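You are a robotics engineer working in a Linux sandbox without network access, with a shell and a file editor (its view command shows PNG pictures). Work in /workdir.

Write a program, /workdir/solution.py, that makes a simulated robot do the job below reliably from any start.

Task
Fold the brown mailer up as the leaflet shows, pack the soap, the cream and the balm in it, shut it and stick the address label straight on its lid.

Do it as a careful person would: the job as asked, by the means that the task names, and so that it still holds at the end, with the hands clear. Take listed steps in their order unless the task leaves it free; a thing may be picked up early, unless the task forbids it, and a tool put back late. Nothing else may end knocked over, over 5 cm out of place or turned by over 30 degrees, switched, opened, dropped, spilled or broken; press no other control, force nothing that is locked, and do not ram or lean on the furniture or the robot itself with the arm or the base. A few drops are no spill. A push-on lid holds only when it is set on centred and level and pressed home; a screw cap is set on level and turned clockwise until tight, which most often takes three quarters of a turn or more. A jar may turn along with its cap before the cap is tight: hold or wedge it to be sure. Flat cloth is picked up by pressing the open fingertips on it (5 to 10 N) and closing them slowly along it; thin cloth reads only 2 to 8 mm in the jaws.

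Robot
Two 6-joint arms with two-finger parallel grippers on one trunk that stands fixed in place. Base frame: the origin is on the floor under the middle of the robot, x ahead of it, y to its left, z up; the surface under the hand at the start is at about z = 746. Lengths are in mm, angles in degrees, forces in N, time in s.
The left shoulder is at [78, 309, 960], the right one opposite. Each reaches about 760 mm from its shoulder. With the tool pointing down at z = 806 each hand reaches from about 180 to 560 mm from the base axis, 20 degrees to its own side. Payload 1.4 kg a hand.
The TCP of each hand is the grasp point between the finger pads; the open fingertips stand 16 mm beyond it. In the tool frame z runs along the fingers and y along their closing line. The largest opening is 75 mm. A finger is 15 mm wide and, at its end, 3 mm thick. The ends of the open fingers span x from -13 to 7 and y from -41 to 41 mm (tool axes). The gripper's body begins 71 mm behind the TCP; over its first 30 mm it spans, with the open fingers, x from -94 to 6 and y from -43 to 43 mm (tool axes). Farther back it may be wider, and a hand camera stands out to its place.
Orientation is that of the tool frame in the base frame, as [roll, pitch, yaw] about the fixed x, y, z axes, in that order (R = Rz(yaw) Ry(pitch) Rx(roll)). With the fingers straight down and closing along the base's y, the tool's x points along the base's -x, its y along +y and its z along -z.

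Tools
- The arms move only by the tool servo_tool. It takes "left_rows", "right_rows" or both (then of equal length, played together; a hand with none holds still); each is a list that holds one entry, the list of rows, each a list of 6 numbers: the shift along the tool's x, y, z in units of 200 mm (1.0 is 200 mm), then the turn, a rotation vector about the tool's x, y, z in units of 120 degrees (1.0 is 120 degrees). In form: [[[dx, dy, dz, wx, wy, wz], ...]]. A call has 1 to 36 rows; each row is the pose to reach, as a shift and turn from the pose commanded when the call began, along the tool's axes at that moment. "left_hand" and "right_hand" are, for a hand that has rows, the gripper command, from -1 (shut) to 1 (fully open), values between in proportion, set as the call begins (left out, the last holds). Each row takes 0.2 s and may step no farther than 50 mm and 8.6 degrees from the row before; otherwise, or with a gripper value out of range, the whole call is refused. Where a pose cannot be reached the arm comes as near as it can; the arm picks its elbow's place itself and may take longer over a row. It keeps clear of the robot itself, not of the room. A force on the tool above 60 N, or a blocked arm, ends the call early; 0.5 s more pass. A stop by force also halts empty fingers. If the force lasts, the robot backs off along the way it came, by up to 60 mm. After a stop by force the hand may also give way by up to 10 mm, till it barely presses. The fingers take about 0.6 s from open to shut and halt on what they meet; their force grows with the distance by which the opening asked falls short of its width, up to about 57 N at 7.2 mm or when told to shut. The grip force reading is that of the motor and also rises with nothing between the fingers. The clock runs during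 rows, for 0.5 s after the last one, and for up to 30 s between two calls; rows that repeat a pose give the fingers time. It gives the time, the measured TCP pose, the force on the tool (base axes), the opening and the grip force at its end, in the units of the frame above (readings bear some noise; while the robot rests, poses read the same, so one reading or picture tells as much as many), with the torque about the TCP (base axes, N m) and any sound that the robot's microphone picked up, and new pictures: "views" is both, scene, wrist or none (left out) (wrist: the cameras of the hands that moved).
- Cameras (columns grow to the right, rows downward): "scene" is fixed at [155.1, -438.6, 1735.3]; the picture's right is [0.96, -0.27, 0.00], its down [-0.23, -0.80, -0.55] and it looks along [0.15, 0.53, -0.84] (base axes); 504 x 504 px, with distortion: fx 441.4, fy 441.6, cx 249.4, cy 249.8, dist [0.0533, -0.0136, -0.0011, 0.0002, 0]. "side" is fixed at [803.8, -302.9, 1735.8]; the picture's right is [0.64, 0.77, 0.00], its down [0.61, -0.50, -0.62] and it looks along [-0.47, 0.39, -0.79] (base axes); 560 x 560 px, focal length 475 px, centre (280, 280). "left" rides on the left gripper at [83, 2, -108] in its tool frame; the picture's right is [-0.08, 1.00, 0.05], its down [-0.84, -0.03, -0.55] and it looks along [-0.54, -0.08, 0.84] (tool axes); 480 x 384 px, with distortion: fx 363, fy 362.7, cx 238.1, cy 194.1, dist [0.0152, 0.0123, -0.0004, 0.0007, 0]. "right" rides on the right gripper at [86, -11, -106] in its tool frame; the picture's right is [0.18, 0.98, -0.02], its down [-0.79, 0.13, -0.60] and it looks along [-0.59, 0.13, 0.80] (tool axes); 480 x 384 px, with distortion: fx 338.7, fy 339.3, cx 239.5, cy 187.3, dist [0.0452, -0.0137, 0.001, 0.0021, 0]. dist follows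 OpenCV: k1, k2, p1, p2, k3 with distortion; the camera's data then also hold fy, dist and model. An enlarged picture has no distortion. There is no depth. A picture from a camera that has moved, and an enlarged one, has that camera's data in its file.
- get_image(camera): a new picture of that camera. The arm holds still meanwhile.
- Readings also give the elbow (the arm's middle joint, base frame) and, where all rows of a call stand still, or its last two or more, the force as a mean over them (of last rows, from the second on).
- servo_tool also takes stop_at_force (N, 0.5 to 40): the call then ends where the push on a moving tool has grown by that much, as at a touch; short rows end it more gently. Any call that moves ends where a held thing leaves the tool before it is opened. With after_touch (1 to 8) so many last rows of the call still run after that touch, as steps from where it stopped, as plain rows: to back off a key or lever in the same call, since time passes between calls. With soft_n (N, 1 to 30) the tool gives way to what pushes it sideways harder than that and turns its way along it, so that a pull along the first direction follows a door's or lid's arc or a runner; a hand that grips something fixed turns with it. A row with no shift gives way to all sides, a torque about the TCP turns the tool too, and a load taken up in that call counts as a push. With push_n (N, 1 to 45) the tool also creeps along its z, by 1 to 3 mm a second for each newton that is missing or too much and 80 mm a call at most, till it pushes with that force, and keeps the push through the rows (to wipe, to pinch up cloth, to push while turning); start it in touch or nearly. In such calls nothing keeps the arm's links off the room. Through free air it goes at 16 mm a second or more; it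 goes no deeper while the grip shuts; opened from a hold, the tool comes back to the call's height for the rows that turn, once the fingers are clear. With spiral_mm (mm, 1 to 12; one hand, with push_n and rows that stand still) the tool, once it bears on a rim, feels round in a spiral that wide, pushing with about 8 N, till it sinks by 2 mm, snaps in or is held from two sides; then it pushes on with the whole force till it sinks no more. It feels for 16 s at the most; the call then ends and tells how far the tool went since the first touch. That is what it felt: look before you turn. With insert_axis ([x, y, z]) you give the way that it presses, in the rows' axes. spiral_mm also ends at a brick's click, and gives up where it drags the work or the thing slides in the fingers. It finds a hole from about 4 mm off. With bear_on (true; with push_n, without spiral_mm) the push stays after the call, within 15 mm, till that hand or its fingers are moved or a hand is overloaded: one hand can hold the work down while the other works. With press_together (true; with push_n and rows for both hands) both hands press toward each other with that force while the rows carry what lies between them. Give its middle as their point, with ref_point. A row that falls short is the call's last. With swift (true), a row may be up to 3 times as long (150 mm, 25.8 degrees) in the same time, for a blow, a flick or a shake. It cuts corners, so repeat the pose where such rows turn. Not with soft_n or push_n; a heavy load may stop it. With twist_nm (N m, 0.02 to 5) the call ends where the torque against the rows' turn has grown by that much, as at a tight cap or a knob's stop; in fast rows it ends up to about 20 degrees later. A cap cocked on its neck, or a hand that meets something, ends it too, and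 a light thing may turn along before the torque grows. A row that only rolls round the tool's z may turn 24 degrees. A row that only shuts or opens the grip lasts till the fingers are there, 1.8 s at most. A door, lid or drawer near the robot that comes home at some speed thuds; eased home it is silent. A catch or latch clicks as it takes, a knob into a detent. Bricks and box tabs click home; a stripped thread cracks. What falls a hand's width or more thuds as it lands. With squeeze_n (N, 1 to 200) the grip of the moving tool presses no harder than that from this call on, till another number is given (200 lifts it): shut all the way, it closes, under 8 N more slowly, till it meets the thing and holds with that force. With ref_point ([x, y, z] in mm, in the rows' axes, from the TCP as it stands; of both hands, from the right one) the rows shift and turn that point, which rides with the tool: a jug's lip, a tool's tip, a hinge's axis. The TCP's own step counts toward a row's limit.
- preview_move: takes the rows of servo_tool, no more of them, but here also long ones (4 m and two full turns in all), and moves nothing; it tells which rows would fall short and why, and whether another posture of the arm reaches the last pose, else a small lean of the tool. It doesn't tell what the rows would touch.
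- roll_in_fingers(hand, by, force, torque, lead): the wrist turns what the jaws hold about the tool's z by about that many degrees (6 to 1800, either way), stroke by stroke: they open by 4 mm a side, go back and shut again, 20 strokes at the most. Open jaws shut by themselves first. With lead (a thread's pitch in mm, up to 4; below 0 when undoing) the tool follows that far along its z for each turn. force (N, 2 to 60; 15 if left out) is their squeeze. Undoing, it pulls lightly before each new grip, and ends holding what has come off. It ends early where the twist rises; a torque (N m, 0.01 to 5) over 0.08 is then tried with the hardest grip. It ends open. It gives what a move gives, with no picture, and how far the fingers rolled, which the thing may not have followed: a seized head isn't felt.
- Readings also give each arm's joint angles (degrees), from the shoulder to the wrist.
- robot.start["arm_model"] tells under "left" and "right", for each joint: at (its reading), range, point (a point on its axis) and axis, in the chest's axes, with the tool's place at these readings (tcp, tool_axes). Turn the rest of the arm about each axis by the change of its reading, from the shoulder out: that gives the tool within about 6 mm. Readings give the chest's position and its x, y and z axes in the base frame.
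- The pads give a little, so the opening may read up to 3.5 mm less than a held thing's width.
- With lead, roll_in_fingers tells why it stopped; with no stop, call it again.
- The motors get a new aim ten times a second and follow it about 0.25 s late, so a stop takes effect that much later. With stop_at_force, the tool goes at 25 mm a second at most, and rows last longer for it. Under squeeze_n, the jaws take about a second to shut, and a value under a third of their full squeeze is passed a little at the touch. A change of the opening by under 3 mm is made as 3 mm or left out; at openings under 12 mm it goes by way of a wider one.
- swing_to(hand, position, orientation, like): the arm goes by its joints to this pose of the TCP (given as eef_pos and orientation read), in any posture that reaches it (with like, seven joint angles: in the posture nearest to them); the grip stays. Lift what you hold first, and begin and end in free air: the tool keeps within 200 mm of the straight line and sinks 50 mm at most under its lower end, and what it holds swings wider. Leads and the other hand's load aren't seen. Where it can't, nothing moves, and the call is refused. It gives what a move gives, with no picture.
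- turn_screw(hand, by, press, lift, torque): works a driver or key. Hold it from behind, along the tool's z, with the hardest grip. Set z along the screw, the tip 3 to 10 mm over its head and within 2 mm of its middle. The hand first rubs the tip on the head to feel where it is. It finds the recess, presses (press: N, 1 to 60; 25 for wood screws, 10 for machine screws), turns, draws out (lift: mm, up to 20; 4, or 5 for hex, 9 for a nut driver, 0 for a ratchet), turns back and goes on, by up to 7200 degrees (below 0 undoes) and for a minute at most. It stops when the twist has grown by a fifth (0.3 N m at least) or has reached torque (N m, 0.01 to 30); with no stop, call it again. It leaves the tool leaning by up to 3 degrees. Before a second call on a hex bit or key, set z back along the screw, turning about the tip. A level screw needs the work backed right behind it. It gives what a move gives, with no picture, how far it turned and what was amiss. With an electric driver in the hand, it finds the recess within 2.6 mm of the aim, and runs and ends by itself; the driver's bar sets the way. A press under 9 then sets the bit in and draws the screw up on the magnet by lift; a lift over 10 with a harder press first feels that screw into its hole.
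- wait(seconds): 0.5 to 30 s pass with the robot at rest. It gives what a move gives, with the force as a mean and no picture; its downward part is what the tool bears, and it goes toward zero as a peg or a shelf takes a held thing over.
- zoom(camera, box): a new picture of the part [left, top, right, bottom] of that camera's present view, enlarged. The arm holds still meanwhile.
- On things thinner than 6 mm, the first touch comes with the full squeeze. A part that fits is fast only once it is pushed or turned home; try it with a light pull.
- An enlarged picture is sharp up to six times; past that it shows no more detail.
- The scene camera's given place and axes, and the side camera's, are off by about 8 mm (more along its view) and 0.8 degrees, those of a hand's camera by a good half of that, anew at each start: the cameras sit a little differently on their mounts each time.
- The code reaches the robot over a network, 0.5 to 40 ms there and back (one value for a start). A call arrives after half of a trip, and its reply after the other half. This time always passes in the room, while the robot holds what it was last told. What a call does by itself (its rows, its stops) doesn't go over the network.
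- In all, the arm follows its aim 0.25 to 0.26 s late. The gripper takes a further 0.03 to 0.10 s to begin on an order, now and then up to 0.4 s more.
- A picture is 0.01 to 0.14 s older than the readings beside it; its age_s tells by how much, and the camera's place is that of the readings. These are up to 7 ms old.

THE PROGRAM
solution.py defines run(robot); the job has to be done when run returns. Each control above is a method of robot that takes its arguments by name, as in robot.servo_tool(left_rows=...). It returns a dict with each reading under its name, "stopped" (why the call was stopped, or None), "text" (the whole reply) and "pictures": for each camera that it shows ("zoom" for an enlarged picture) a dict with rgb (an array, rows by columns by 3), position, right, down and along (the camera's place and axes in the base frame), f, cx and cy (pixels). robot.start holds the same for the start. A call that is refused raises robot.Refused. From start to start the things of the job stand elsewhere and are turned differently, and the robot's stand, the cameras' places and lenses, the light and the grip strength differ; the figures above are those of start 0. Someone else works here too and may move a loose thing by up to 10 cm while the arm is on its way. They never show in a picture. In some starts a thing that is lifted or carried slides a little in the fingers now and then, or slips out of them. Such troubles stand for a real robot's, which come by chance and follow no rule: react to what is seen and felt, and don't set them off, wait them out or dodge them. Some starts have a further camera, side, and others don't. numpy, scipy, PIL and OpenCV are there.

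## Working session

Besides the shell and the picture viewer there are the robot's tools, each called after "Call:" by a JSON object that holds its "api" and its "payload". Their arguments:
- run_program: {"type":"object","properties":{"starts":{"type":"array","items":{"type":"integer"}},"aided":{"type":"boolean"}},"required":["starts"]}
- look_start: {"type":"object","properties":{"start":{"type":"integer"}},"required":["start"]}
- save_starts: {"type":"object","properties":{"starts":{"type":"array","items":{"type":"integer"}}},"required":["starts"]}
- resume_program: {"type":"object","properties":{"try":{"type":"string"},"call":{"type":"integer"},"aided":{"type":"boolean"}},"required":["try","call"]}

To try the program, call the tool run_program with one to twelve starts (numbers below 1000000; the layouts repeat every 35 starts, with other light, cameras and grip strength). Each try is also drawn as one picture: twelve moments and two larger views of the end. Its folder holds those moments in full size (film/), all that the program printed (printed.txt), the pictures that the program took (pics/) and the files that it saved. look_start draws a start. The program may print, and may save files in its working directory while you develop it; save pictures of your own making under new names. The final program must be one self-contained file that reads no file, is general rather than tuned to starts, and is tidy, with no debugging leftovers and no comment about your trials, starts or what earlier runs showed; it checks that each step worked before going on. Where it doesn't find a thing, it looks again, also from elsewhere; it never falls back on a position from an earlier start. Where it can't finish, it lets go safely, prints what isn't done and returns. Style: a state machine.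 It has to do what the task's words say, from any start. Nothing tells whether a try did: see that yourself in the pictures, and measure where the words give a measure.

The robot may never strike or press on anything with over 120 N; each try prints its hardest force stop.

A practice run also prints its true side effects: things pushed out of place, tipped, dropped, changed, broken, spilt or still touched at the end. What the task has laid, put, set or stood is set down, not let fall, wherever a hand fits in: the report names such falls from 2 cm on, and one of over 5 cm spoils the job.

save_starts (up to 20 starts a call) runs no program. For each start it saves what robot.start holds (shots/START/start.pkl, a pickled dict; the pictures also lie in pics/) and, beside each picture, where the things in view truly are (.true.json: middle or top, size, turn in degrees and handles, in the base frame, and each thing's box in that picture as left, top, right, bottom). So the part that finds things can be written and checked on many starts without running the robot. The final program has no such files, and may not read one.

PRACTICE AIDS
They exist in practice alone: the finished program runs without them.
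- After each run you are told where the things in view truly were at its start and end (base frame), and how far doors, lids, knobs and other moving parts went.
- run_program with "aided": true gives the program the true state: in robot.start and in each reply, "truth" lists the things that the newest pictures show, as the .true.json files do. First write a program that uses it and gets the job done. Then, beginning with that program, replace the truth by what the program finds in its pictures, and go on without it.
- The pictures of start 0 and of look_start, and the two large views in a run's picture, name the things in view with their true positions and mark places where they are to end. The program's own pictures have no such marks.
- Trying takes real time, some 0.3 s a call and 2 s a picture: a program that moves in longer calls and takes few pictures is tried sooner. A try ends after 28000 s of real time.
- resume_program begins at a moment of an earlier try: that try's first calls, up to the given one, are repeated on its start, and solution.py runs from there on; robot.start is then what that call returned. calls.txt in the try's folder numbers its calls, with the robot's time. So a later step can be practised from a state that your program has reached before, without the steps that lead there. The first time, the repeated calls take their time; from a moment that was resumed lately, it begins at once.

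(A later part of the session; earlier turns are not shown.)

```bash
cd /workdir && cat src/z_dev.py | cut -c1-200 && cat src/e_survey.py
```

```text
# ---------------------------------------------------------------- development only
import pickle, base64, zlib, time, traceback
np.set_printoptions(precision=1, suppress=True, linewidth=250)
DEV = dict(calls=0, log=[], notes=[], truth=None, clock=0)
def note(*a):
    if not ''.join(map(str, a)).strip(): return
    DEV['notes'].append('[%d %.0fs] ' % (DEV['calls'], DEV['clock']) + ' '.join('%.2f' % x if isinstance(x, float) else str(x) for x in a))
def trace(rig, tool, args, reply):
    DEV['calls'] += 1
    DEV['clock'] = reply.get('clock', DEV['clock'])
    if 'truth' in reply: DEV['truth'] = reply['truth']
    odd = {k: v for k, v in reply.items() if v and not any(w in k for w in ('text', 'clock', 'stops so', 'stopped in', '_eef', '_orient', 'force', '_torque', '_grip', 'joint', 'elbow', 'chest', 'truth
    if odd and tool not in ('zoom',): note('!!', odd)
    job = DEV.get('job')
    DEV['log'].append(dict(n=DEV['calls'], tool=tool, reply=reply, pose={h: a.pose for h, a in rig.arms.items()}, goal={h: a.goal for h, a in rig.arms.items()},
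        aim={h: a.aim for h, a in rig.arms.items()}, eye={h: a.eye() for h, a in rig.arms.items()}, q={h: (a.q, a.slack, a.opening) for h, a in rig.arms.items()}, fixed={c: v.pose for c, v in rig.fixe
        place=getattr(job, 'place', None), angles=dict(getattr(job, 'angles', {})), wall=time.time()))
def tr(*names):
    out = []
    for t in DEV['truth'] or []:
        n = t['name'].replace('brown mailer ', '').replace(' wall', '').replace('left ', 'L').replace('right ', 'R')
        if 'now' in t and 'mailer' in t['name'] and (abs(t['now'] - DEV.setdefault('last', {}).get(n, 0)) > 1.5 or n in names):
            out.append('%s=%.0f' % (n, t['now'])); DEV['last'][n] = t['now']
        if n == 'brown mailer':
            b = 'box%s yaw%.0f tilt%s' % ([int(v) for v in t['centre']], t['yaw'] + 90, t['tilt'])
            if b != DEV.get('lastbox'): out.append(b)
            DEV['lastbox'] = b
    return 'TRUE ' + ' '.join(sorted(out))
def lean_of(p):
    z = -p[:3, 2]; heading = math.degrees(math.atan2(z[1], z[0])); tilt = math.degrees(math.acos(np.clip(z[2], -1, 1)))
    x = rot(rot(EZ, heading) @ EY, -tilt) @ p[:3, 0]
    return '%.0f/%.0f/%.0f' % (heading, tilt, math.degrees(math.atan2(x[1], x[0])))
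def true_angles():
    return {t['name'][13:].replace(' wall', '').replace('lid wing', 'wing').replace('tuck flap', 'tuck').replace('lid tuck', 'tuck'): t['now'] for t in DEV['truth'] or [] if 'now' in t and 'mailer' in
def true_place(job):
    t = thing('brown mailer')
    if t: return job.W @ placed(*t['centre'][:2], t['yaw'] + 90, job.z0)
def anchor(job):
    t = thing('brown mailer')
    if t: job.z0 = t['centre'][2] - 1.5; job.W = job.place @ inv(placed(*t['centre'][:2], t['yaw'] + 90, job.z0))
def check(job, name, block):
    t = thing(name)
    if t and hasattr(job, 'W'):
        P = job.W @ placed(*t['centre'][:2], t['yaw'] + 90 * ('label' in name or 'board' in name), t['centre'][2])
        note('found', name, block.place[:2, 3], 'err', np.r_[(block.place - P)[:3, 3], wrap(heading_of(block.place) - heading_of(P), 180)], (np.sort(2 * block.half[:2]) - np.sort(t['size'][:2])) * ('l
    else: note('found', name, block.place[:3, 3], heading_of(block.place), 2 * block.half)
def st(job, tag, h, spot=TIP):
    a = job.arms[h]; m = inv(job.place)
    note(tag, h[0], 'at', apply(m @ a.pose, spot), 'err', apply(m @ a.pose, spot) - apply(m @ a.goal, spot), 'F', a.force, 'w', a.opening, tr())
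def _freeze(o):
    if isinstance(o, View):
        return ('@View', {k: (v.shape if k == 'rgb' else v) for k, v in o.__dict__.items() if k not in ('layers', 'free')})
    if isinstance(o, Block): return ('@@', *o)
    if isinstance(o, dict): return {k: _freeze(v) for k, v in o.items()}
    if isinstance(o, (list, tuple)): return type(o)(_freeze(v) for v in o)
    if globals().get(type(o).__name__) is type(o) and hasattr(o, '__dict__'):
        return ('@' + type(o).__name__, {k: _freeze(v) for k, v in o.__dict__.items() if k != 'robot'})
    return o
def _thaw(o):
    if isinstance(o, tuple) and len(o) == 3 and isinstance(o[0], str) and o[0] == '@@': return Block(*o[1:])
    if isinstance(o, tuple) and len(o) == 2 and isinstance(o[0], str) and o[0][0] == '@':
        c = globals()[o[0][1:]]; x = c.__new__(c); x.__dict__.update({k: _thaw(v) for k, v in o[1].items()})
        if c is View: x.rgb = np.zeros(x.rgb, np.uint8)
        return x
    if isinstance(o, dict): return {k: _thaw(v) for k, v in o.items()}
    if isinstance(o, (list, tuple)): return type(o)(_thaw(v) for v in o)
    return o
def checkpoint(job, name):
    pickle.dump((DEV['calls'], _freeze(job.__dict__)), open('ck_%d.pkl' % DEV['calls'], 'wb'))
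    note('== CHECKPOINT', name, tr())
def revive(cls, robot):
    if not CHECKPOINT:
        job = cls(robot)
    else:
        DEV['calls'], d = pickle.loads(zlib.decompress(base64.b64decode(CHECKPOINT)))
        job = cls.__new__(cls); job.__dict__.update(_thaw(d)); job.rig.robot = robot; job.arms = job.rig.arms
    DEV['job'] = job
    for a in job.arms.values(): a.__dict__.setdefault('push', np.zeros(3)); a.__dict__.setdefault('load', [])
    job.__dict__.setdefault('holds', {})
    return job
def snap(job, size=190, cams=('scene', 'side'), at=(30, 0, 40)):
    for c in cams:
        if c in job.rig.fixed: job.rig.close_up(c, apply(job.place, np.array(at) + size * np.r_[np.eye(3)[:2], -np.eye(3)[:2]]))
def run(robot):  # replaces the plain run
    t = time.time()
    import signal
    def bark(*a): raise RuntimeError('watchdog')
    signal.signal(signal.SIGVTALRM, bark); signal.setitimer(signal.ITIMER_VIRTUAL, 200 if "MOCK" in globals() else 1500, 5)
    signal.signal(signal.SIGALRM, bark); signal.setitimer(signal.ITIMER_REAL, 6000, 5)
    try:
        main(robot)
    except Exception:
        note(" | ".join(l.strip() for l in traceback.format_exc().split("\n") if l.strip(" ~^") and "File" not in l)[-420:])
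    note('wall %.0f cpu %.0f' % (time.time() - t, time.process_time()))
    open('notes.txt', 'w').write('\n'.join(DEV['notes']) + '\n')
    pickle.dump(DEV['log'], open('log.pkl', 'wb'))
def true_look(job, hand=None, panels=()):
    seen = {}; first = DEV['calls'] + (not hand); t = None
    if hand: seen.update(true_angles()); t = thing('brown mailer')
    for c in (*job.rig.fixed, *HANDS):
        if c == hand: continue
        job.rig.picture(c) if c in HANDS else job.rig.close_up(c, apply(job.place, cut_edges(job.angles)[0] * 1.15))
        seen.update(true_angles()); t = thing('brown mailer') or t
    if t is None: return
    p = job.W @ placed(*t['centre'][:2], t['yaw'] + 90, job.z0)
    if t['tilt'] >= 3 and job.angles.get('back', 0) < 20: seen['bottom'] = t['tilt']; seen['front'] = seen.get('front', t['tilt']) - t['tilt']; p = p @ frame(p=(DEPTH * (1 - math.cos(math.radians(t['t
    else: seen['bottom'] = 0
    DEV['log'][-1]['look'] = (dict(job.angles), seen, p, first, hand, panels); DEV['log'][-1]['extra'] = (_freeze(job.obstacles), list(job.packed), dict(job.holds), job.state)
    job.angles.update(seen); d = gap(job.place, p)
    if np.abs(d[:2]).max() > 1.4 or abs(d[5]) > 1.2:
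        if job.grasp is not None: job.grasp = inv(p) @ job.place @ job.grasp
        job.place = p
    ch = {n.replace('left ', 'L').replace('right ', 'R'): round(a) for n, a in seen.items() if abs(a - DEV['log'][-1]['look'][0].get(n, 0)) > 3}; note('look', d[[0, 1, 5]], str(ch).replace("'", ''))
def draw(job, poses=None, angles=None, openings=None, name='/workdir/view/d.png', k=1.0):
    out = []; m = inv(job.place); angles = job.angles if angles is None else angles
    for ax in (np.array([[0, -1, 0], [-1, 0, 0]]), np.array([[0, -1, 0], [0, 0, -1]]), np.array([[-1, 0, 0], [0, 0, -1]])):
        im = np.full((420, 460, 3), 255, np.uint8); c = vec(230, 210 if ax[1, 0] else 390)
        P = lambda p: np.round(k * np.asarray(p) @ ax.T + c).astype(np.int32)
        for h, col in zip(HANDS, ((0, 0, 220), (220, 90, 0))):
            a = job.arms[h]; ce, ra, _ = body_spheres(a, (poses or {}).get(h, a.goal), (openings or {}).get(h, a.opening))
            for p, r in zip(P(apply(m, ce)), ra): cv2.circle(im, tuple(map(int, p)), max(1, int(k * r)), col, 1)
        for n, t in folded(angles).items(): cv2.polylines(im, [P(apply(t, np.c_[PANELS[n].outline, np.full(len(PANELS[n].outline), MID)]))], True, (0, 90, 0), 2)
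        for pl, half in job.boxes():
            cv2.polylines(im, [cv2.convexHull(P(apply(m @ pl, np.array([(x, y, z) for x in (1, -1) for y in (1, -1) for z in (1, -1)]) * half)))], True, (120, 120, 120), 1)
        out.append(im)
    cv2.imwrite(name, np.hstack(out))
def why(job, hand, pose, angles, opening=0.0, skip=()):
    arm = job.arms[hand]; q = arm.posture(pose)[0]; c, r, m = body_spheres(arm, pose, opening)
    t = job.arms[other(hand)]; tc, tr_, _ = body_spheres(t, t.goal, t.opening); big = r > 3
    card = {n: (card_distance(c[big], job.place, angles, [k for k in PANELS if k != n]) - r[big]).min() for n in PANELS if n not in skip}
    n = min(card, key=card.get)
    box = [int((box_distance(c, *b) - r).min()) for b in job.boxes()]
    return 'q%s margin %.0f plate %.0f table %.0f mate %.0f %s %.0f boxes %s' % (q.round().astype(int), m, plate_gap(arm, q, opening), (c[big, 2] - r[big]).min(), sphere_gap(c, r, tc, tr_), n, card[n]
def thing(name):
    for t in DEV['truth'] or []:
        if t['name'] == name: return t
def lab(name='address label'): return ' '.join(str(v) for k, v in (thing(name) or {}).items() if k not in ('name', 'box', 'size'))
def shots(job, p, size=90):
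    for c in job.rig.fixed: job.rig.close_up(c, p + size * np.r_[np.eye(3), -np.eye(3)])
def enter(job):
    checkpoint(job, ' '.join(job.state))
    return job.state[:len(DEV.get('until', 'x'))] == DEV.get('until')
def failed(job, trouble):
    note('FAILURE', trouble, [f.name for f in traceback.extract_tb(trouble.__traceback__)[1:]]); DEV['fails'] = DEV.get('fails', 0) + 1
    if job.place is not None: shots(job, apply(job.place, (30, 0, 40)), 200)
    return DEV['fails'] > DEV.get('patience', 0)
from d_plan import *  # DEV


# ---------------------------------------------------------------- the bench

def other(hand):
    return HANDS[1 - HANDS.index(hand)]


class Bench:
    """What is known of the table, and the moves that any step may use."""

    def __init__(self, robot):
        self.rig = Rig(robot)
        self.arms = self.rig.arms
        self.place = None
        self.angles = dict.fromkeys(PANELS, 0.0)
        self.obstacles = {}
        self.holds, self.grasp = {}, None
        self.packed, self.label = [], None

    def boxes(self):
        """Place and half sizes of all that the hands keep clear of, the robot's own plate included."""
        left, right = (apply(arm.foot(arm.errors), arm.chain.points[0]) for arm in self.arms.values())
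        x, y, z = (left + right) / 2
        turn = math.degrees(math.atan2(right[0] - left[0], left[1] - right[1]))
        return [(placed(x, y, turn, z - 74), vec(112, 424, 30)), *self.obstacles.values()]

    def room(self, hand, poses, opening=0.0):
        """Per pose, the room (mm) to the table, each thing on it, the other arm and the joints' ends."""
        arm, mate = self.arms[hand], self.arms[other(hand)]
        centres, radii, margin = body_spheres(arm, poses, opening, True)
        theirs, their_radii, _ = body_spheres(mate, mate.pose, mate.opening)
        free = [centres[..., 2]] + [box_distance(centres, place, half) for place, half in self.boxes()]
        if self.place is not None:
            free.append(card_distance(centres, self.place, self.angles))
        return np.stack([(f - radii).min(-1) for f in free]
                        + [6 * margin, sphere_gap(centres, radii, theirs, their_radii) - 10,
                           plate_gap(arm, arm.posture(poses)[0], opening)], -1)

    def route(self, hand, target, opening):
        """Row poses through free air to the target; it goes over or round what is in the way."""
        arm = self.arms[hand]
        start = arm.goal
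        ends = np.minimum(12.0, self.room(hand, [start, target], opening) - 1.5)

        def spare(poses):
            away = np.array([np.linalg.norm(poses[:, :3, 3] - p[:3, 3], axis=1) for p in (start, target)])
            need = np.minimum(12.0, np.min(ends[:, None] + 0.1 * np.maximum(away - 60, 0)[..., None], 0))
            return (self.room(hand, poses, opening) - need).min(-1)

        for height, back in ((0, 0), (50, 0), (100, 0), (0, 70), (160, 0), (130, 70), (220, 0), (200, 100), (280, 0)):
            exits = [backed(p, back) for p in (start, target)]
            over = [shifted(p, EZ * max(0, height - apply(p, TIP)[2])) for p in exits]
            stops = [start, *(self.within_reach(hand, p) for p in (exits[0], *over, exits[1])), target]
            path = [p for a, b in zip(stops, stops[1:]) if np.abs(gap(a, b)).max() > 0.05
                    for p in self.rig.sweep(hand, a, b)] or [target]
            fine = np.array([blend(a, b, s) for a, b in zip([start] + path, path) for s in (0.25, 0.5, 0.75, 1)])
            if spare(fine).min() >= 0:
                return path
        corners = search_way(*arm.posture([start, target])[0], lambda q: spare(arm.poses(q)) >= 0)
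        note("search", hand, corners is not None and len(corners), ends.min(1), ends.argmin(1))  # TRACE
        if corners is None:
            raise Failure(f"there is no free way for the {hand} hand")
        path = [start]
        for a, b in zip(corners, corners[1:]):
            leg = arm.poses(joint_line(a, b))
            for pose, after in zip(leg, leg[1:]):
                if steps_between(path[-1], after, 40, 7) > 1:
                    path.append(pose)
            path += [leg[-1]] * 2
        return path[1:-2] + [target]

    def within_reach(self, hand, pose):
        arm = self.arms[hand]
        for _ in range(6):
            q = arm.posture(pose)[0]
            if q[2] > 0:
                break
            pose = shifted(pose, 25 * unit((apply(arm.stand, arm.chain.points[0]) - pose[:3, 3]) * vec(1, 1, 0)))
        if arm.chain.margin(q) > 3:
            return pose
        return arm.true_pose(np.clip(q, arm.chain.low + 3, arm.chain.high - 3), 0.0)

    def go(self, hand, target, grip=None, then=(), speed=60):
        """Travel to the target, then on along straight lines through the poses in then."""
        arm = self.arms[hand]
        target = arm.relaxed(target, 2)
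        path = self.route(hand, target, max(arm.opening, grip or 0))
        if grip is not None and grip < arm.opening - 6 and self.room(hand, arm.goal, 0).min() < 12:
            # The fingers may still be astride something: they shut once they are away from it.
            self.rig.play({hand: path})
            path = [target] * 2
        if then:
            path += [target] + through(target, then, speed)
        self.rig.play({hand: path}, None if grip is None else {hand: grip})

    def peer(self, hand, pose):
        """The hand camera's picture from this pose, once the arm has come to rest."""
        self.go(hand, pose, 0, [pose])
        return self.rig.picture(hand)

    def rest_pose(self, hand):
        return self.arms[hand].true_pose(vec(-35, -8, 112, 68, 90, 0), 0.0)

    def park(self, hand):
        self.go(hand, self.rest_pose(hand), 0)

    def find_blank(self):
        """Place the flat blank by the fixed cameras, and those cameras by the blank."""
        found = {}
        for camera in self.rig.fixed:
            view = self.rig.picture(camera)
            ahead = placed(400, 0, 0)
            place, _ = search_blank(view, inv(ahead) @ view.pose, (200, 300), np.arange(-180, 180, 3), 5)
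            place = ahead @ place
            view = self.rig.close_up(camera, apply(place, cut_edges({})[0] * 1.08))
            place = place @ search_blank(view, inv(place) @ view.pose, (24, 24), np.arange(-4, 4.1), 2)[0]
            seen, _, good, share = fit_camera(view, inv(place) @ view.pose, {}, [25, 25, 15, 1, 1, 2],
                                              [6, 4, 3, 2, 1.5, 1.2])
            note("blank", camera, good, share, place[:2, 3])  # TRACE
            if good > 130 and share > 0.35:
                found[camera] = (good, place, seen)
        if not found:
            return False
        self.place = max(found.values(), key=lambda f: f[0])[1]
        for camera, (_, _, seen) in found.items():
            self.rig.fixed[camera].pose = self.place @ seen
        self.trusted = list(found)
        return True

    def sight_blank(self, hand, view, wide):
        """Measure the hand camera's pose against the flat blank and keep it for the arm's calibration."""
        arm = self.arms[hand]
        pose = inv(self.place) @ view.pose
        if wide:
            pose = inv(search_blank(view, pose, (70, 70), np.arange(-10.5, 10.6, 1.5), 3)[0]) @ pose
        seen, info, good, share = fit_camera(view, pose, {}, [30, 30, 30, 5, 5, 5], [8, 6, 4, 3, 2, 1.5, 1.2])
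        note("sight", hand, good, share, gap(inv(self.place) @ arm.pose, seen @ inv(arm.eye())))  # TRACE
        if good < 60 or share < 0.62:
            return not wide and self.sight_blank(hand, view, True)
        spread = 3 * np.linalg.inv(info + 1e-6 * np.eye(6)) + np.diag([0.3] * 3 + [0.05] * 3) ** 2
        arm.sights.append((arm.q, arm.slack, self.place, seen, np.linalg.cholesky(np.linalg.inv(spread)).T))
        return True

    def calibrate(self, hand):
        """Look at the blank from many sides, to learn where this hand truly is."""
        arm, s = self.arms[hand], SIGN[hand]
        views = []
        for x, y, z, heading, tilt, spin in (
                (-20, 90, 190, 0, 0, 180), (0, 110, 140, 90, 20, 120), (30, 130, 100, 90, 10, 75),
                (60, 120, 80, 80, 40, 170), (-30, 150, 80, 90, 50, 215), (-20, 60, 90, 100, 40, 270),
                (-50, 0, 110, 180, 35, 260), (20, -40, 120, 0, 0, 225), (-60, -70, 100, 270, 15, 170),
                (-60, 40, 90, 190, 40, 90), (110, 60, 110, 180, 25, 100), (60, 40, 100, 20, 20, 165),
                (-80, 80, 75, 0, 15, 190)):
            tip = self.place[:3, 3] + vec(x, s * y, z)
            options = [tip_pose(tip, leaning(s * heading, tilt * k, s * (180 + (spin - 180) * k)))
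                       for k in (1, 0.85, 0.7, 0.5, 0.3)] + [tip_pose(tip, leaning(s * 150, 25, s * 170))]
            usable = np.flatnonzero(self.room(hand, options).min(-1) > 20)
            if not len(usable):
                continue
            views.append(self.peer(hand, options[usable[0]]))
            if len(views) in (3, 8):
                arm.trace_fingers(views)
            if self.sight_blank(hand, views[-1], len(arm.sights) < 5):
                misfit = arm.calibrate()
        if len(arm.sights) < 6 or np.median(misfit) > 4:
            raise Failure(f"the {hand} hand's camera does not make out the blank")
        card = apply(self.place, plan_grid((-100, -80), (220, 80), 10, THICK))
        pixels = [(view, view.project(card, view.pose)) for view in views]
        arm.tint = np.median(np.vstack([sample(v.layers, px)[sample(v.free, px) > 0.99] for v, px in pixels]), 0)
        note("calibrated", hand, misfit, arm.errors)  # TRACE
```

```bash
cd /workdir && cat src/n_job.py && grep -n "self.look(" src/*.py | grep -v n_job
```

```text
from m_label import *  # DEV


# ---------------------------------------------------------------- the job

# Room (mm) that the flat blank should keep from each thing, and how much that matters.
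ELBOW_ROOM = [("feeder", 12, 1.0), ("feeder", 70, 0.008), ("board", 14, 1.0), ("board", 45, 0.01), ("leaflet", 8, 1.0)]


class Job(Labeller):
    """The state machine. Each state does a step, checks it and names the state that follows."""

    TRIES = 4

    def __init__(self, robot):
        super().__init__(robot)
        self.state, self.visits = ("survey",), Counter()
        self.nearest = 0.0

    def run(self):
        while self.state != ("done",) and self.visits[self.state] < self.TRIES:
            if enter(self): return  # TRACE
            self.visits[self.state] += 1
            try:
                self.state = getattr(self, "state_" + self.state[0])(*self.state[1:])
            except (Failure, self.rig.robot.Refused) as trouble:
                print(f"{' '.join(self.state)}: {trouble}")
                if failed(self, trouble): return  # TRACE
                self.let_go()
        self.let_go()
        print("The mailer is packed, shut and labelled." if self.state == ("done",) else
              f"Not done: the step '{' '.join(self.state)}' and all that follows it.")

    def let_go(self):
        """Free both hands and draw them back."""
        for hand in sorted(HANDS, key=lambda h: h in self.holds):
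            arm = self.arms[hand]
            arm.load = []
            for step in (lambda: self.release(hand), lambda: self.rig.grip(hand, max(arm.opening + 8, 26), squeeze_n=200),
                         lambda: self.park(hand)):
                try:
                    step()
                except (Failure, self.rig.robot.Refused) as trouble:
                    print(f"letting go: {trouble}")

    def crowding(self, spots, yaw, wishes=ELBOW_ROOM):
        """How badly the flat blank would lack room at each of these spots."""
        rim = cut_edges({})[0][::3] @ rot(EZ, yaw).T + spots[:, None]
        return 0.3 * np.maximum(self.nearest - spots[:, 0], 0) ** 2 + sum(
            weight * np.maximum(room - box_distance(rim, *self.obstacles[name]).min(1), 0) ** 2
            for name, room, weight in wishes)

    def folding_place(self):
        """Where the blank has room, both lying straight and turned for folding."""
        options = []
        for y in range(-150, 96, 5):
            spots = np.array([(x, y, 0) for x in range(370, 451, 5)])
            turned = np.array([turned_for_folding(x, y) for x in spots[:, 0]])
            cost = (self.crowding(spots, 0) + self.crowding(turned[:, :3, 3], heading_of(turned[0]), ELBOW_ROOM[:-1])) / 2
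            cost += ((spots[:, 0] - 400) / 25) ** 2 + ((y + 60) / 35) ** 2
            options.append((cost.min(), *spots[cost.argmin(), :2]))
        note("folding place", np.array(min(options)))  # TRACE
        return placed(*min(options)[1:], 0)

    def way_to(self, goal):
        """Places that lead the flat blank to the goal past its neighbours."""
        count = steps_between(self.place, goal, 100, 16)
        offsets = plan_grid((-60, -60), (61, 61), 6, 0).reshape(-1, 3)
        places = [blend(self.place, goal, i / count) for i in range(1, count)]
        costs = [self.crowding(p[:3, 3] + offsets, heading_of(p)) + (offsets ** 2).sum(1) / 100 for p in places]
        return [shifted(p, offsets[cost.argmin()]) for p, cost in zip(places, costs)] + [goal]

    def box_place(self, room, yaw, low, high):
        """A place for the box with this room to the feeder, between these bounds of y."""
        return placed(max(385, self.nearest - 45), np.clip(corners(self.obstacles["feeder"])[:, 1].max() + room, low, high), yaw)

    def state_survey(self):
        for hand in HANDS:
            self.park(hand)
        if not self.find_blank():
            raise Failure("the blank is not in sight")
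        anchor(self)  # TRACE
        x, y = self.place[:2, 3]
        self.nearest = x - 28
        self.obstacles = {"right": Block(placed(400, y - 530, 0), vec(400, 300, 80)),
                          "left": Block(placed(400, y + 530, 0), vec(400, 300, 30)),
                          "leaflet": Block(placed(x + 400, y, 0), vec(110, 400, 230))}
        self.calibrate("right")
        self.find_label(self.beside("right"))
        self.park("right")
        self.calibrate("left")
        self.find_leaflet("left")
        self.find_cartons(CARTONS, self.beside("left"))
        del self.obstacles["left"]
        self.find_board()
        return "align",

    def state_align(self):
        goal = self.folding_place()
        for attempt in range(4):
            self.look("left", "left inner", "lid")
            if steps_between(self.place, goal, 7 + 3 * attempt, 2.5 + attempt / 2) == 1:
                return "tip",
            ahead = 1 if heading_of(self.place) > 0 else -1
            self.slide(vec(ahead * (DEPTH + 8), EAR_END + 3, 0), vec(ahead * 9, 16, 0), self.way_to(goal))
            self.park("right")
        raise Failure("the blank does not slide to its place")

    def state_tip(self):
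        self.tip_up()
        self.look("left", "lid", "left wing")
        return ("prop",) if self.angles["bottom"] > 8 else ("align",)

    def state_prop(self):
        self.raise_back()
        self.look("right", "lid", "right inner")
        return ("back",) if self.angles["back"] > 30 else ("tip",)

    def state_back(self):
        self.hold_flap()
        self.set_back()
        self.look("left", "back", "left back ear", "left front ear")
        return ("front",) if self.angles["back"] > 80 else ("back",)

    def state_front(self):
        self.hold_flap()
        self.set_front()
        self.look("left", "back", "left back ear", "left front ear")
        return ("ear", "left", "back") if self.angles["front"] > 75 else ("front",)

    def state_ear(self, side, wall):
        self.hold_flap() if side == "left" else self.take_side("left")
        self.fold_ear(side, wall)
        self.look(side, "back", side + " front ear", side + " outer")
        if self.angles[f"{side} {wall} ear"] < 87:
            return "ear", side, wall
        return ("ear", side, "front") if wall == "back" else ("flap", side)

    def state_flap(self, side):
        self.take_front("right", [{"back": 88}]) if side == "left" else self.take_side("left")
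        self.look(side, "back", side + " inner")
        self.raise_flap(side)
        self.look(side, "back", side + " inner")
        return ("roll", side) if self.angles[side + " outer"] > 20 else ("flap", side)

    def state_roll(self, side):
        self.take_front("right", [{"back": 88}]) if side == "left" else self.take_side("left")
        if self.angles["back"] < 82:
            self.square_back(side)
        if heading_of(self.place) > 8:
            self.carry(other(side), placed(max(self.place[0, 3], 405), self.place[1, 3] + 15, 0))
        self.look(side, "back", side + " inner")
        self.roll_flap(side)
        self.release(other(side))
        self.park(other(side))
        if side == "right":
            return "turn",
        self.carry(side, self.box_place(340, 0, -60, min(self.place[1, 3] + 120, 150)))
        self.look("right", "back", "right back ear", "right front ear")
        return "ear", "right", "back"

    def state_turn(self):
        self.take_side("right")
        self.carry("right", self.box_place(210, 40, -30, 60))
        self.release("right")
        self.park("right")
        self.look("left", "back")
        return "pack", "cream"

    def state_pack(self, name):
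        self.find_cartons([name], self.around(self.obstacles[name], 260) + self.beside("left"))
        self.pack(name, THICK + (name == "soap") * 19)
        self.look("left", "back")
        rest = [n for n in CARTONS if n not in self.packed]
        return ("pack", rest[0]) if rest else ("face",)

    def state_face(self):
        self.take_side("right")
        self.carry("right", self.box_place(175, 0, -40, 60))
        self.look("left", "lid", "left wing")
        return "wing", "left"

    def state_wing(self, side):
        wing = side + " wing"
        self.take_side(other(side))
        if side in self.holds:
            self.release(side)
            self.park(side)
            self.carry("left", self.box_place(210, 0, 25, 60))
            self.look(side, "lid", wing)
        if self.angles.get(wing, 0) < 35:
            self.turn_wing(side)
            self.look(side, "lid", wing)
        if self.angles[wing] < 82:
            self.pinch_wing(side)
            self.look(side, "lid", wing, "tuck")
        if self.angles[wing] < 82:
            return "wing", side
        return ("wing", "right") if side == "left" else ("tuck",)

    def state_tuck(self):
        self.take_side("left")
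        self.break_tuck("right")
        self.look("right", "lid", "tuck")
        return ("lid",) if self.angles["tuck"] > 28 else ("tuck",)

    def state_lid(self):
        self.take_side("left")
        self.shut_lid("right")
        self.park("left")
        self.look("right", "lid")
        if self.angles["lid"] < 87:
            raise Failure("the lid has sprung open")
        return "label",

    def state_label(self):
        self.find_label(self.around(self.label, 230) + self.beside("right"))
        self.stick_label()
        self.look("right", "lid")
        note(lab(), lab("brown mailer"), tr("lid"))  # TRACE
        return "done",


def run(robot):
    Job(robot).run()
src/h_walls.py:107:            self.look("left", "lid", "left wing")
src/m_label.py:87:            self.look("right", "lid")
```

```bash
cd /workdir && sed -n 1,75p src/d_plan.py && grep -n "def \|^class " src/c_rig.py && sed -n '/def trace_fingers/,/^class Rig/p;/def picture/,$p' src/c_rig.py && sed -n '/def lookout/,/def hold/p' src/f_moves.py
```

```text
from c_rig import *  # DEV


# ---------------------------------------------------------------- room to move

def hand_spheres(opening):
    """Spheres (x, y, z, radius) in tool axes that fill the gripper and its camera."""
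    spheres = []
    for z in (14.5, 11.5, 8.5, 5.5, 2, -2, -7, -13, -21, -31, -42, -53):
        r = np.interp(z, FINGER_Z, FINGER_HALF) / 2
        back = np.interp(z, (-53, -46, -33, 16), (-95, -73, -53, -6))
        for x in np.linspace(6.5 - r, back + 1.3 * r, 2 + int((6.5 - back) / (8 + 2 * r))):
            spheres += [(x, s * (opening / 2 + r), z, r + 0.5) for s in (1, -1)]
    reach = max(39, opening / 2 + 24) - 11
    spheres += [(x, y, -74, 14) for x in np.linspace(-4, -85, 4) for y in np.linspace(-reach, reach, 4)]
    spheres += [(-44, 0, z, 30) for z in (-105, -135)] + [(-80, 0, -98, 17), (84, 0, -120, 21)]
    spheres += [(x, 0, -120, 9) for x in (-5, 15, 35, 55)]
    return np.array(spheres, float)


LINK_BLEND = np.array([np.eye(5)[i] * (1 - s) + np.eye(5)[i + 1] * s for i in (0, 1) for s in np.arange(0, 1, 0.2)]
                      + list(np.eye(5)[2:]))
LINK_RADII = vec(48, 38, 38, 38, 48, 52, 42, 38, 38, 38, 44, 40, 48)


def body_spheres(arm, poses, opening=0.0, loaded=False):
    """Centres (pose, sphere, 3) and radii of the whole arm at these tool poses, and its joints' margins."""
    poses = np.asarray(poses)
    q, joints = arm.posture(poses)
    hand = np.vstack([hand_spheres(opening), *arm.load * loaded])
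    centres = hand[:, :3] @ np.swapaxes(poses[..., :3, :3], -1, -2) + poses[..., None, :3, 3]
    return np.concatenate([centres, LINK_BLEND @ joints], -2), np.r_[hand[:, 3], LINK_RADII], arm.chain.margin(q)


Block = namedtuple("Block", "place half")


def box_distance(points, place, half):
    d = np.abs(apply(inv(place), points)) - half
    return np.linalg.norm(np.maximum(d, 0), axis=-1) + np.minimum(d.max(-1), 0)


def plate_gap(arm, q, opening, push=np.zeros(3)):
    """Room left before the robot would refuse these postures as too near its own mounting plate."""
    tools = arm.chain.links(q + arm.lead(q, push))[0]
    hand = hand_spheres(opening)
    hand = np.vstack([hand[hand[:, 3] > 6], (-44, 0, -175, 38)])
    centres = hand[:, :3] @ np.swapaxes(tools[..., :3, :3], -1, -2) + tools[..., None, :3, 3]
    plate = frame(p=arm.chain.points[0] * vec(1, 0, 1) - 80 * EZ)
    return (box_distance(centres, plate, vec(126, 430, 36)) - hand[:, 3]).min(-1)


def sphere_gap(a, ra, b, rb):
    """Least gap between two sets of spheres; leading axes broadcast."""
    a, b = a.astype(np.float32), b.astype(np.float32)
    d2 = (a * a).sum(-1)[..., :, None] + (b * b).sum(-1)[..., None, :] - 2 * a @ np.swapaxes(b, -1, -2)
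    return (np.sqrt(np.maximum(d2, 0)) - (ra[:, None] + rb).astype(np.float32)).min((-1, -2))


def card_distance(points, place, angles, skip=()):
    """Distance of points from the mailer's panels."""
    best = np.full(points.shape[:-1], 90.0)
    for name, t in folded(angles).items():
        if name not in skip:
            p = apply(inv(place @ t), points)
            above = np.maximum(np.abs(p[..., 2] - MID) - MID, 0)
            near = above < best
            beside = PANELS[name].outside(p[near][:, :2])
            best[near] = np.minimum(best[near], np.where(above[near] > 0, np.hypot(above[near], np.maximum(beside, 0)),
                                                         np.maximum(beside, -6)))
    return best


# How far (mm) a degree of each joint moves the hand.
LEVER = vec(8, 8, 7, 4.5, 3.5, 2)
20:class Failure(Exception):
24:def tool_pose(tip, pointing, front):
31:def tip_pose(tip, r):
35:def shifted(t, d):
39:def backed(t, distance):
43:def reading(reply, hand):
48:class Arm:
51:    def __init__(self, start, hand, table):
63:    def read(self, reply):
71:    def true_pose(self, q, slack, errors=None):
80:    def foot(self, errors):
86:    def pose(self):
90:    def tip(self):
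94:    def goal(self):
97:    def eye(self, errors=None):
101:    def posture(self, poses):
107:    def poses(self, postures):
110:    def lead(self, q, push):
116:    def lag(self, pose=None):
122:    def joints(self, pose, slack=0.0):
131:    def relaxed(self, pose, margin):
143:    def rows(self, path, pushes):
164:    def restart(self):
168:    def view(self, picture):
183:    def trace_fingers(self, views):
201:    def calibrate(self):
203:        def residual(e):
224:def steps_between(a, b, shift, turn):
229:def through(start, poses, speed):
239:class Rig:
242:    def __init__(self, robot):
252:    def call(self, tool, **args):
261:    def play(self, paths, grips=None, pushes=None, **options):
293:    def settle(self, hand, reply):
302:    def line(self, hand, poses, speed=100, grip=None, push=(0, 0, 0), **options):
306:    def press(self, hand, push, rows=3):
310:    def grip(self, hand, width, rows=3, **options):
313:    def sweep(self, hand, a, b):
329:    def picture(self, camera):
337:    def close_up(self, camera, points):
    def trace_fingers(self, views):
        """Find the outline of the shut fingers in pictures with different backgrounds."""
        view = views[0]
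        light = cv2.GaussianBlur(np.median([v.layers[..., 0] for v in views], axis=0), (0, 0), 0.8)
        z = np.r_[np.arange(12, -10, -2.0), np.arange(-16, -48, -3.0)]
        half = np.interp(z, FINGER_Z, FINGER_HALF)
        places = np.vstack([np.c_[0 * z + 6.3, s * half, z] for s in (1, -1)] + [[6.1, 0, 15.6]] * 6)
        outward = np.vstack([np.tile(s * EY, (len(z), 1)) for s in (1, -1)] + [unit(EX + EZ)] * 6)
        px = view.project(places, self.mount)
        across = unit(view.project(places + outward, self.mount) - px)
        shifts = np.stack(np.meshgrid(np.arange(-30, 31), np.arange(-30, 31)), -1).reshape(-1, 1, 2)
        contrast = sample(light, px + shifts + 2 * across) - sample(light, px + shifts - 2 * across)
        px = px + shifts[np.argmax(contrast.sum(1))]
        offsets = np.arange(-9, 9.1, 0.5)
        rise = np.gradient(np.exp(sample(light, px[:, None] + offsets[:, None] * across[:, None])), axis=1)
        offset, _ = peaks(offsets, rise / rise.max(), 8)
        self.outline = (view, places, across, px + offset[:, None] * across)

    def calibrate(self):
        """Fit the arm's errors to the camera poses that were measured against the blank."""
        def residual(e):
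            parts = [root @ gap(seen, inv(place) @ self.true_pose(q, slack, e) @ self.eye(e))
                     for q, slack, place, seen, root in self.sights]
            if self.outline:
                view, places, across, found = self.outline
                parts.append(((view.project(places, self.eye(e)) - found) * across).sum(1) / 3)
            return np.concatenate(parts + [(e - ERROR_MEAN) / ERROR_SIGMA])

        count = 6 * len(self.sights)
        for _ in range(2):
            r = residual(self.errors)
            jac = np.stack([(residual(self.errors + d) - r) / 0.01 for d in 0.01 * np.eye(len(ERROR_MEAN))], 1)
            w = np.ones(len(r))
            for _ in range(8):
                step = -np.linalg.solve(jac.T @ (jac * w[:, None]), jac.T @ (w * r))
                misfit = ((r + jac @ step)[:count].reshape(-1, 6) ** 2).mean(1)
                w[:count] = np.repeat(1 / (1 + misfit / 3), 6)
            self.errors = self.errors + step
        return misfit


def steps_between(a, b, shift, turn):
    d = gap(a, b)
    return max(1, math.ceil(np.linalg.norm(d[:3]) / shift), math.ceil(np.linalg.norm(d[3:]) / turn))


def through(start, poses, speed):
    """Row poses along straight lines through the given poses, at about speed mm/s."""
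    path = []
    for a, b in zip([start] + list(poses), poses):
        n = steps_between(a, b, min(0.2 * speed, 42), 7.0)
        at_tip = frame(p=TIP)
        path += [blend(a @ at_tip, b @ at_tip, (i + 1) / n) @ inv(at_tip) for i in range(n)]
    return path


class Rig:
    def picture(self, camera):
        picture = self.call("get_image", camera=camera)["pictures"][camera]
        if camera in HANDS:
            return self.arms[camera].view(picture)
        view = View(picture)
        view.pose = self.fixed[camera].pose
        return view

    def close_up(self, camera, points):
        """An enlarged picture from a fixed camera that takes in these points."""
        whole = self.fixed[camera]
        px = whole.project(points, whole.pose)
        size = np.array(whole.rgb.shape[1::-1])
        half = np.clip(0.5 * np.ptp(px, axis=0).max() + 6, size.min() / 12, size.min() / 2)
        middle = np.clip(0.5 * (px.min(0) + px.max(0)), half, size - half)
        box = [int(round(v)) for v in np.r_[middle - half, middle + half]]
        view = View(self.call("zoom", camera=camera, box=box)["pictures"]["zoom"])
        view.pose = whole.pose
        return view
    def lookout(self, hand, points, way, distance):
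        """A pose from which the hand's camera sees the points clear of the fingers, from about this way and distance."""
        arm = self.arms[hand]
        eye = arm.eye()
        sight = eye[:3, :3] @ unit(vec(0, -0.2, 1))
        off = np.degrees(np.arccos(np.clip(-(LEANINGS @ sight) @ unit(way), -1, 1)))
        turns, off = LEANINGS[off < 50], off[off < 50]
        scales, middle = (1, 0.8, 1.3), (points.min(0) + points.max(0)) / 2
        poses = np.vstack([poses_at(middle, turns, eye[:3, 3] + k * distance * sight) for k in scales])
        q = arm.posture(poses)[0]
        cost = np.concatenate([(off / 20) ** 2 + 3 * abs(k - 1) for k in scales])
        cost += np.linalg.norm((q - arm.q) * LEVER, axis=1) / 500 + 1e3 * ((arm.chain.margin(q) < 6) | (q[:, 2] < 20))
        eyes, tip = poses @ eye, apply(inv(eye), TIP)
        x, y, z = np.moveaxis((points - eyes[:, None, :3, 3]) @ eyes[:, :3, :3], -1, 0)
        behind_fingers = np.abs(x / z - tip[0] / tip[2]) < 0.05 + 0.75 * (y / z - tip[1] / tip[2])
        cost += 6 * ((np.abs(x) > 0.62 * z) | (np.abs(y) > 0.49 * z) | behind_fingers).mean(1)
        for part in np.array_split(np.argsort(cost)[:600], 10):
            good = part[(self.room(hand, poses[part], arm.opening).min(-1) > 25) & (cost[part] < 1e3)]
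            if len(good):
                return poses[good[0]]
        raise Failure(f"the {hand} hand has no room to look")

    def panel(self, name, angles=None):
        return self.place @ folded(self.angles if angles is None else angles)[name]

    def face(self, panel, point, angles=None):
        """Where a point of a panel lies, and the normal of the panel's inner face."""
        t = self.panel(panel, angles)
        return apply(t, point), t[:3, 2]

    def rim(self, panel, point, heading, angles=None):
        """A frame on a panel's edge: x along the edge, y outward, z off the inner face."""
        return self.panel(panel, angles) @ placed(*point, heading - 90)

    def shape(self, changes):
        return {**self.angles, **changes}

    def hold(self, hand, u, spots, force, shapes=(), opening=0.0):
```

```bash
cd /workdir && python3 - <<'E'
import sys; sys.path.insert(0,'tools')
from looks import *
for r in ['072_start105','072_start117','072_start133']:
    K=looks(r); print(r,len(K))
    if r.endswith('105'):
      for i,k in enumerate(K):
        vs=views_of(k)
        print(i,k['n'],k['extra'][3],k['hand'],k['panels'],{c:v.rgb.shape[:2] for c,v in vs.items()} if i==0 else '',list(k['extra'][2].items()) if i in(3,8) else '')
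E
ls runs | tail -30 | tr '\n' ' '
```

```text
072_start105 28
0 74 ('align',) left ('left inner', 'lid') {'left': (384, 480), 'scene': (504, 504), 'side': (560, 560), 'right': (384, 480)} 
1 88 ('align',) left ('left inner', 'lid')  
2 124 ('tip',) left ('lid', 'left wing')  
3 139 ('prop',) right ('lid', 'right inner')  []
4 160 ('back',) left ('back', 'left back ear', 'left front ear')  
5 180 ('front',) left ('back', 'left back ear', 'left front ear')  
6 189 ('ear', 'left', 'back') left ('back', 'left front ear', 'left outer')  
7 198 ('ear', 'left', 'front') left ('back', 'left front ear', 'left outer')  
8 208 ('flap', 'left') left ('back', 'left inner')  [('right', 'front')]
9 221 ('flap', 'left') left ('back', 'left inner')  
10 231 ('roll', 'left') left ('back', 'left inner')  
11 251 ('roll', 'left') right ('back', 'right back ear', 'right front ear')  
12 260 ('ear', 'right', 'back') right ('back', 'right front ear', 'right outer')  
13 269 ('ear', 'right', 'front') right ('back', 'right front ear', 'right outer')  
14 274 ('flap', 'right') right ('back', 'right inner')  
15 287 ('flap', 'right') right ('back', 'right inner')  
16 292 ('roll', 'right') right ('back', 'right inner')  
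17 319 ('turn',) left ('back',)  
18 333 ('pack', 'cream') left ('back',)  
19 347 ('pack', 'balm') left ('back',)  
20 365 ('pack', 'soap') left ('back',)  
21 374 ('face',) left ('lid', 'left wing')  
22 386 ('wing', 'left') left ('lid', 'left wing')  
23 398 ('wing', 'left') left ('lid', 'left wing', 'tuck')  
24 412 ('wing', 'right') right ('lid', 'right wing')  
25 424 ('wing', 'right') right ('lid', 'right wing')  
26 436 ('wing', 'right') right ('lid', 'right wing', 'tuck')  
27 448 ('tuck',) right ('lid', 'tuck')  
072_start117 13
072_start133 16
066_start105 066_start106 066_start108 066_start113 066_start115 066_start117 066_start120 066_start127 066_start133 066_start31 067_start105 067_start106 067_start108 067_start113 067_start117 067_start120 067_start133 067_start137 068_start106 068_start113 068_start133 069_start106 070_start105 070_start106 070_start117 070_start133 071_start133 072_start105 072_start117 072_start133 
```

```bash
cd /workdir && sed -n 168,182p src/c_rig.py && sed -n 239,260p src/c_rig.py && grep -n "def nudge" -A4 src/a_kin.py && grep -n "def hinge" -A5 src/a_kin.py && grep -n "def rot(" -A8 src/a_kin.py && grep -n "def apply" -A4 src/a_kin.py && grep -n "def gap" -A5 src/a_kin.py && cat tools/sheet.py && python3 - <<'E'
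import sys; sys.path.insert(0,'tools')
from looks import *
K=looks('072_start105')
short=lambda n:n.replace('left ','L').replace('right ','R').replace(' ear','E')
for i,k in enumerate(K):
    d=gap(k['guess'],k['place'])
    print(i,' '.join(k['extra'][3]),d[[0,1,5]],' '.join('%s %d>%d'%(short(n),k['prior'][n],a) for n,a in k['seen'].items() if abs(a-k['prior'][n])>4), '| unseen',len(PANELS)-len(k['seen']))
E
```

```text
    def view(self, picture):
        """The hand camera's picture, with its true pose and with the fingers masked."""
        view = View(picture)
        view.pose = self.pose @ self.eye()
        for s in (1, -1):
            for rim in ([(7, 16), (-7, 16), (7, -12), (-34, -12)], [(7, -12), (-34, -12), (7, -66), (-96, -50)]):
                corners = [(x, s * (self.opening / 2 + k * np.interp(z - 13 * (z < -20), FINGER_Z, FINGER_HALF)), z)
                           for x, z in rim for k in (0, 1)] + [(7, s * (self.opening / 2 + 23.3), -53)] * (rim[0][1] < 0)
                hull = cv2.convexHull(np.round(view.project(np.array(corners), self.eye())).astype(np.int32))
                cv2.fillConvexPoly(view.free, hull, 0)
        body = [(x, y, z) for x in (7, -96) for y in (-62, 62) for z in (-60, -80)]
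        cv2.fillConvexPoly(view.free, cv2.convexHull(view.project(np.array(body), self.eye()).astype(np.int32)), 0)
        view.free = cv2.erode(view.free, np.ones((7, 7) if self.outline else (31, 31)))
        return view

class Rig:
    """Both arms and the cameras, moved and read in the work frame."""

    def __init__(self, robot):
        self.robot = robot
        start = robot.start
        self.table = start["chest position"][2] - 210
        self.arms = {h: Arm(start, h, self.table) for h in HANDS}
        self.fixed = {c: View(p) for c, p in start["pictures"].items() if c not in HANDS}
        for view in self.fixed.values():
            view.pose = shifted(view.pose, -self.table * EZ)
        self.heard = ""

    def call(self, tool, **args):
        reply = getattr(self.robot, tool)(**args)
        if "left_eef_pos" in reply:
            for arm in self.arms.values():
                arm.read(reply)
        self.heard += " ".join(str(v) for k, v in reply.items() if "sound" in k or "heard" in k)
        trace(self, tool, args, reply)  # TRACE
        return reply

87:def nudge(t, d):
88-    return frame(rotvec(d[3:]) @ t[:3, :3], t[:3, 3] + d[:3])
89-
90-
91-class Chain:
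60:def hinge(point, axis, deg):
61-    r = rot(axis, deg)
62-    return frame(r, point - r @ point)
63-
64-
65-def wrap(deg, period=360.0):
27:def rot(axis, deg):
28-    x, y, z = axis
29-    k = np.array([[0, -z, y], [z, 0, -x], [-y, x, 0]], float)
30-    a = math.radians(deg)
31-    return np.eye(3) + math.sin(a) * k + (1 - math.cos(a)) * (k @ k)
32-
33-
34-def rotvec(w):
35-    n = math.sqrt(w[0] ** 2 + w[1] ** 2 + w[2] ** 2)
56:def apply(t, pts):
57-    return np.asarray(pts, float) @ t[:3, :3].T + t[:3, 3]
58-
59-
60-def hinge(point, axis, deg):
82:def gap(a, b):
83-    """Shift (mm) and turn (degrees), in base axes, that lead from pose a to pose b."""
84-    return np.r_[b[:3, 3] - a[:3, 3], logrot(b[:3, :3] @ a[:3, :3].T)]
85-
86-
87-def nudge(t, d):
import pickle,json,numpy as np,cv2,sys
from PIL import Image
def sheet(ims,cols,path,scale=1):
    h=max(i.shape[0] for i in ims); w=max(i.shape[1] for i in ims)
    rows=(len(ims)+cols-1)//cols
    S=np.zeros((rows*h,cols*w,3),np.uint8)
    for k,i in enumerate(ims):
        S[(k//cols)*h:(k//cols)*h+i.shape[0],(k%cols)*w:(k%cols)*w+i.shape[1]]=i
    if scale!=1: S=cv2.resize(S,None,fx=scale,fy=scale,interpolation=cv2.INTER_AREA if scale<1 else cv2.INTER_CUBIC)
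    Image.fromarray(S).save(path)
0 align [ 0.  0. -0.]  | unseen 7
1 align [2.  3.8 3. ]  | unseen 8
2 tip [-5.7  9.8 -0.2] Linner 0>4 Ltop 0>16 | unseen 6
3 prop [ 5.4  4.7 -2. ] Lwing 0>7 | unseen 6
4 back [0. 0. 0.]  | unseen 6
5 front [1. 0. 0.]  | unseen 6
6 ear left back [1. 0. 0.]  | unseen 6
7 ear left front [1. 0. 0.] LfrontE 93>98 | unseen 6
8 flap left [-0.2 -2.1  0.7]  | unseen 6
9 flap left [ 1.5 -0.2 -0.7]  | unseen 6
10 roll left [ 6.5  1.  -0.5] front 89>82 | unseen 6
11 roll left [0.1 1.2 0.5] Linner 90>100 Ltop 90>80 | unseen 6
12 ear right back [-0.9  1.2 -0.5]  | unseen 6
13 ear right front [-0.9  1.2 -0.5]  | unseen 6
14 flap right [-0.9  1.2 -0.5]  | unseen 6
15 flap right [-1.2  0.9 -0.8]  | unseen 6
16 roll right [-1.2  0.9 -0.8]  | unseen 6
17 turn [ 7.1 -7.5  1.7]  | unseen 6
18 pack cream [0. 0. 0.]  | unseen 6
19 pack balm [-1. -1.  1.]  | unseen 6
20 pack soap [-1. -1.  1.]  | unseen 6
21 face [1.7 1.7 0.5]  | unseen 7
22 wing left [-1. -0.  0.]  | unseen 7
23 wing left [ 0. -1. -1.]  | unseen 7
24 wing right [ 3.9  0.4 -0.2]  | unseen 6
25 wing right [0. 0. 0.] Rwing 47>52 | unseen 6
26 wing right [-1. -0.  0.] Rwing 88>93 | unseen 6
27 tuck [0. 0. 0.]  | unseen 6
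```

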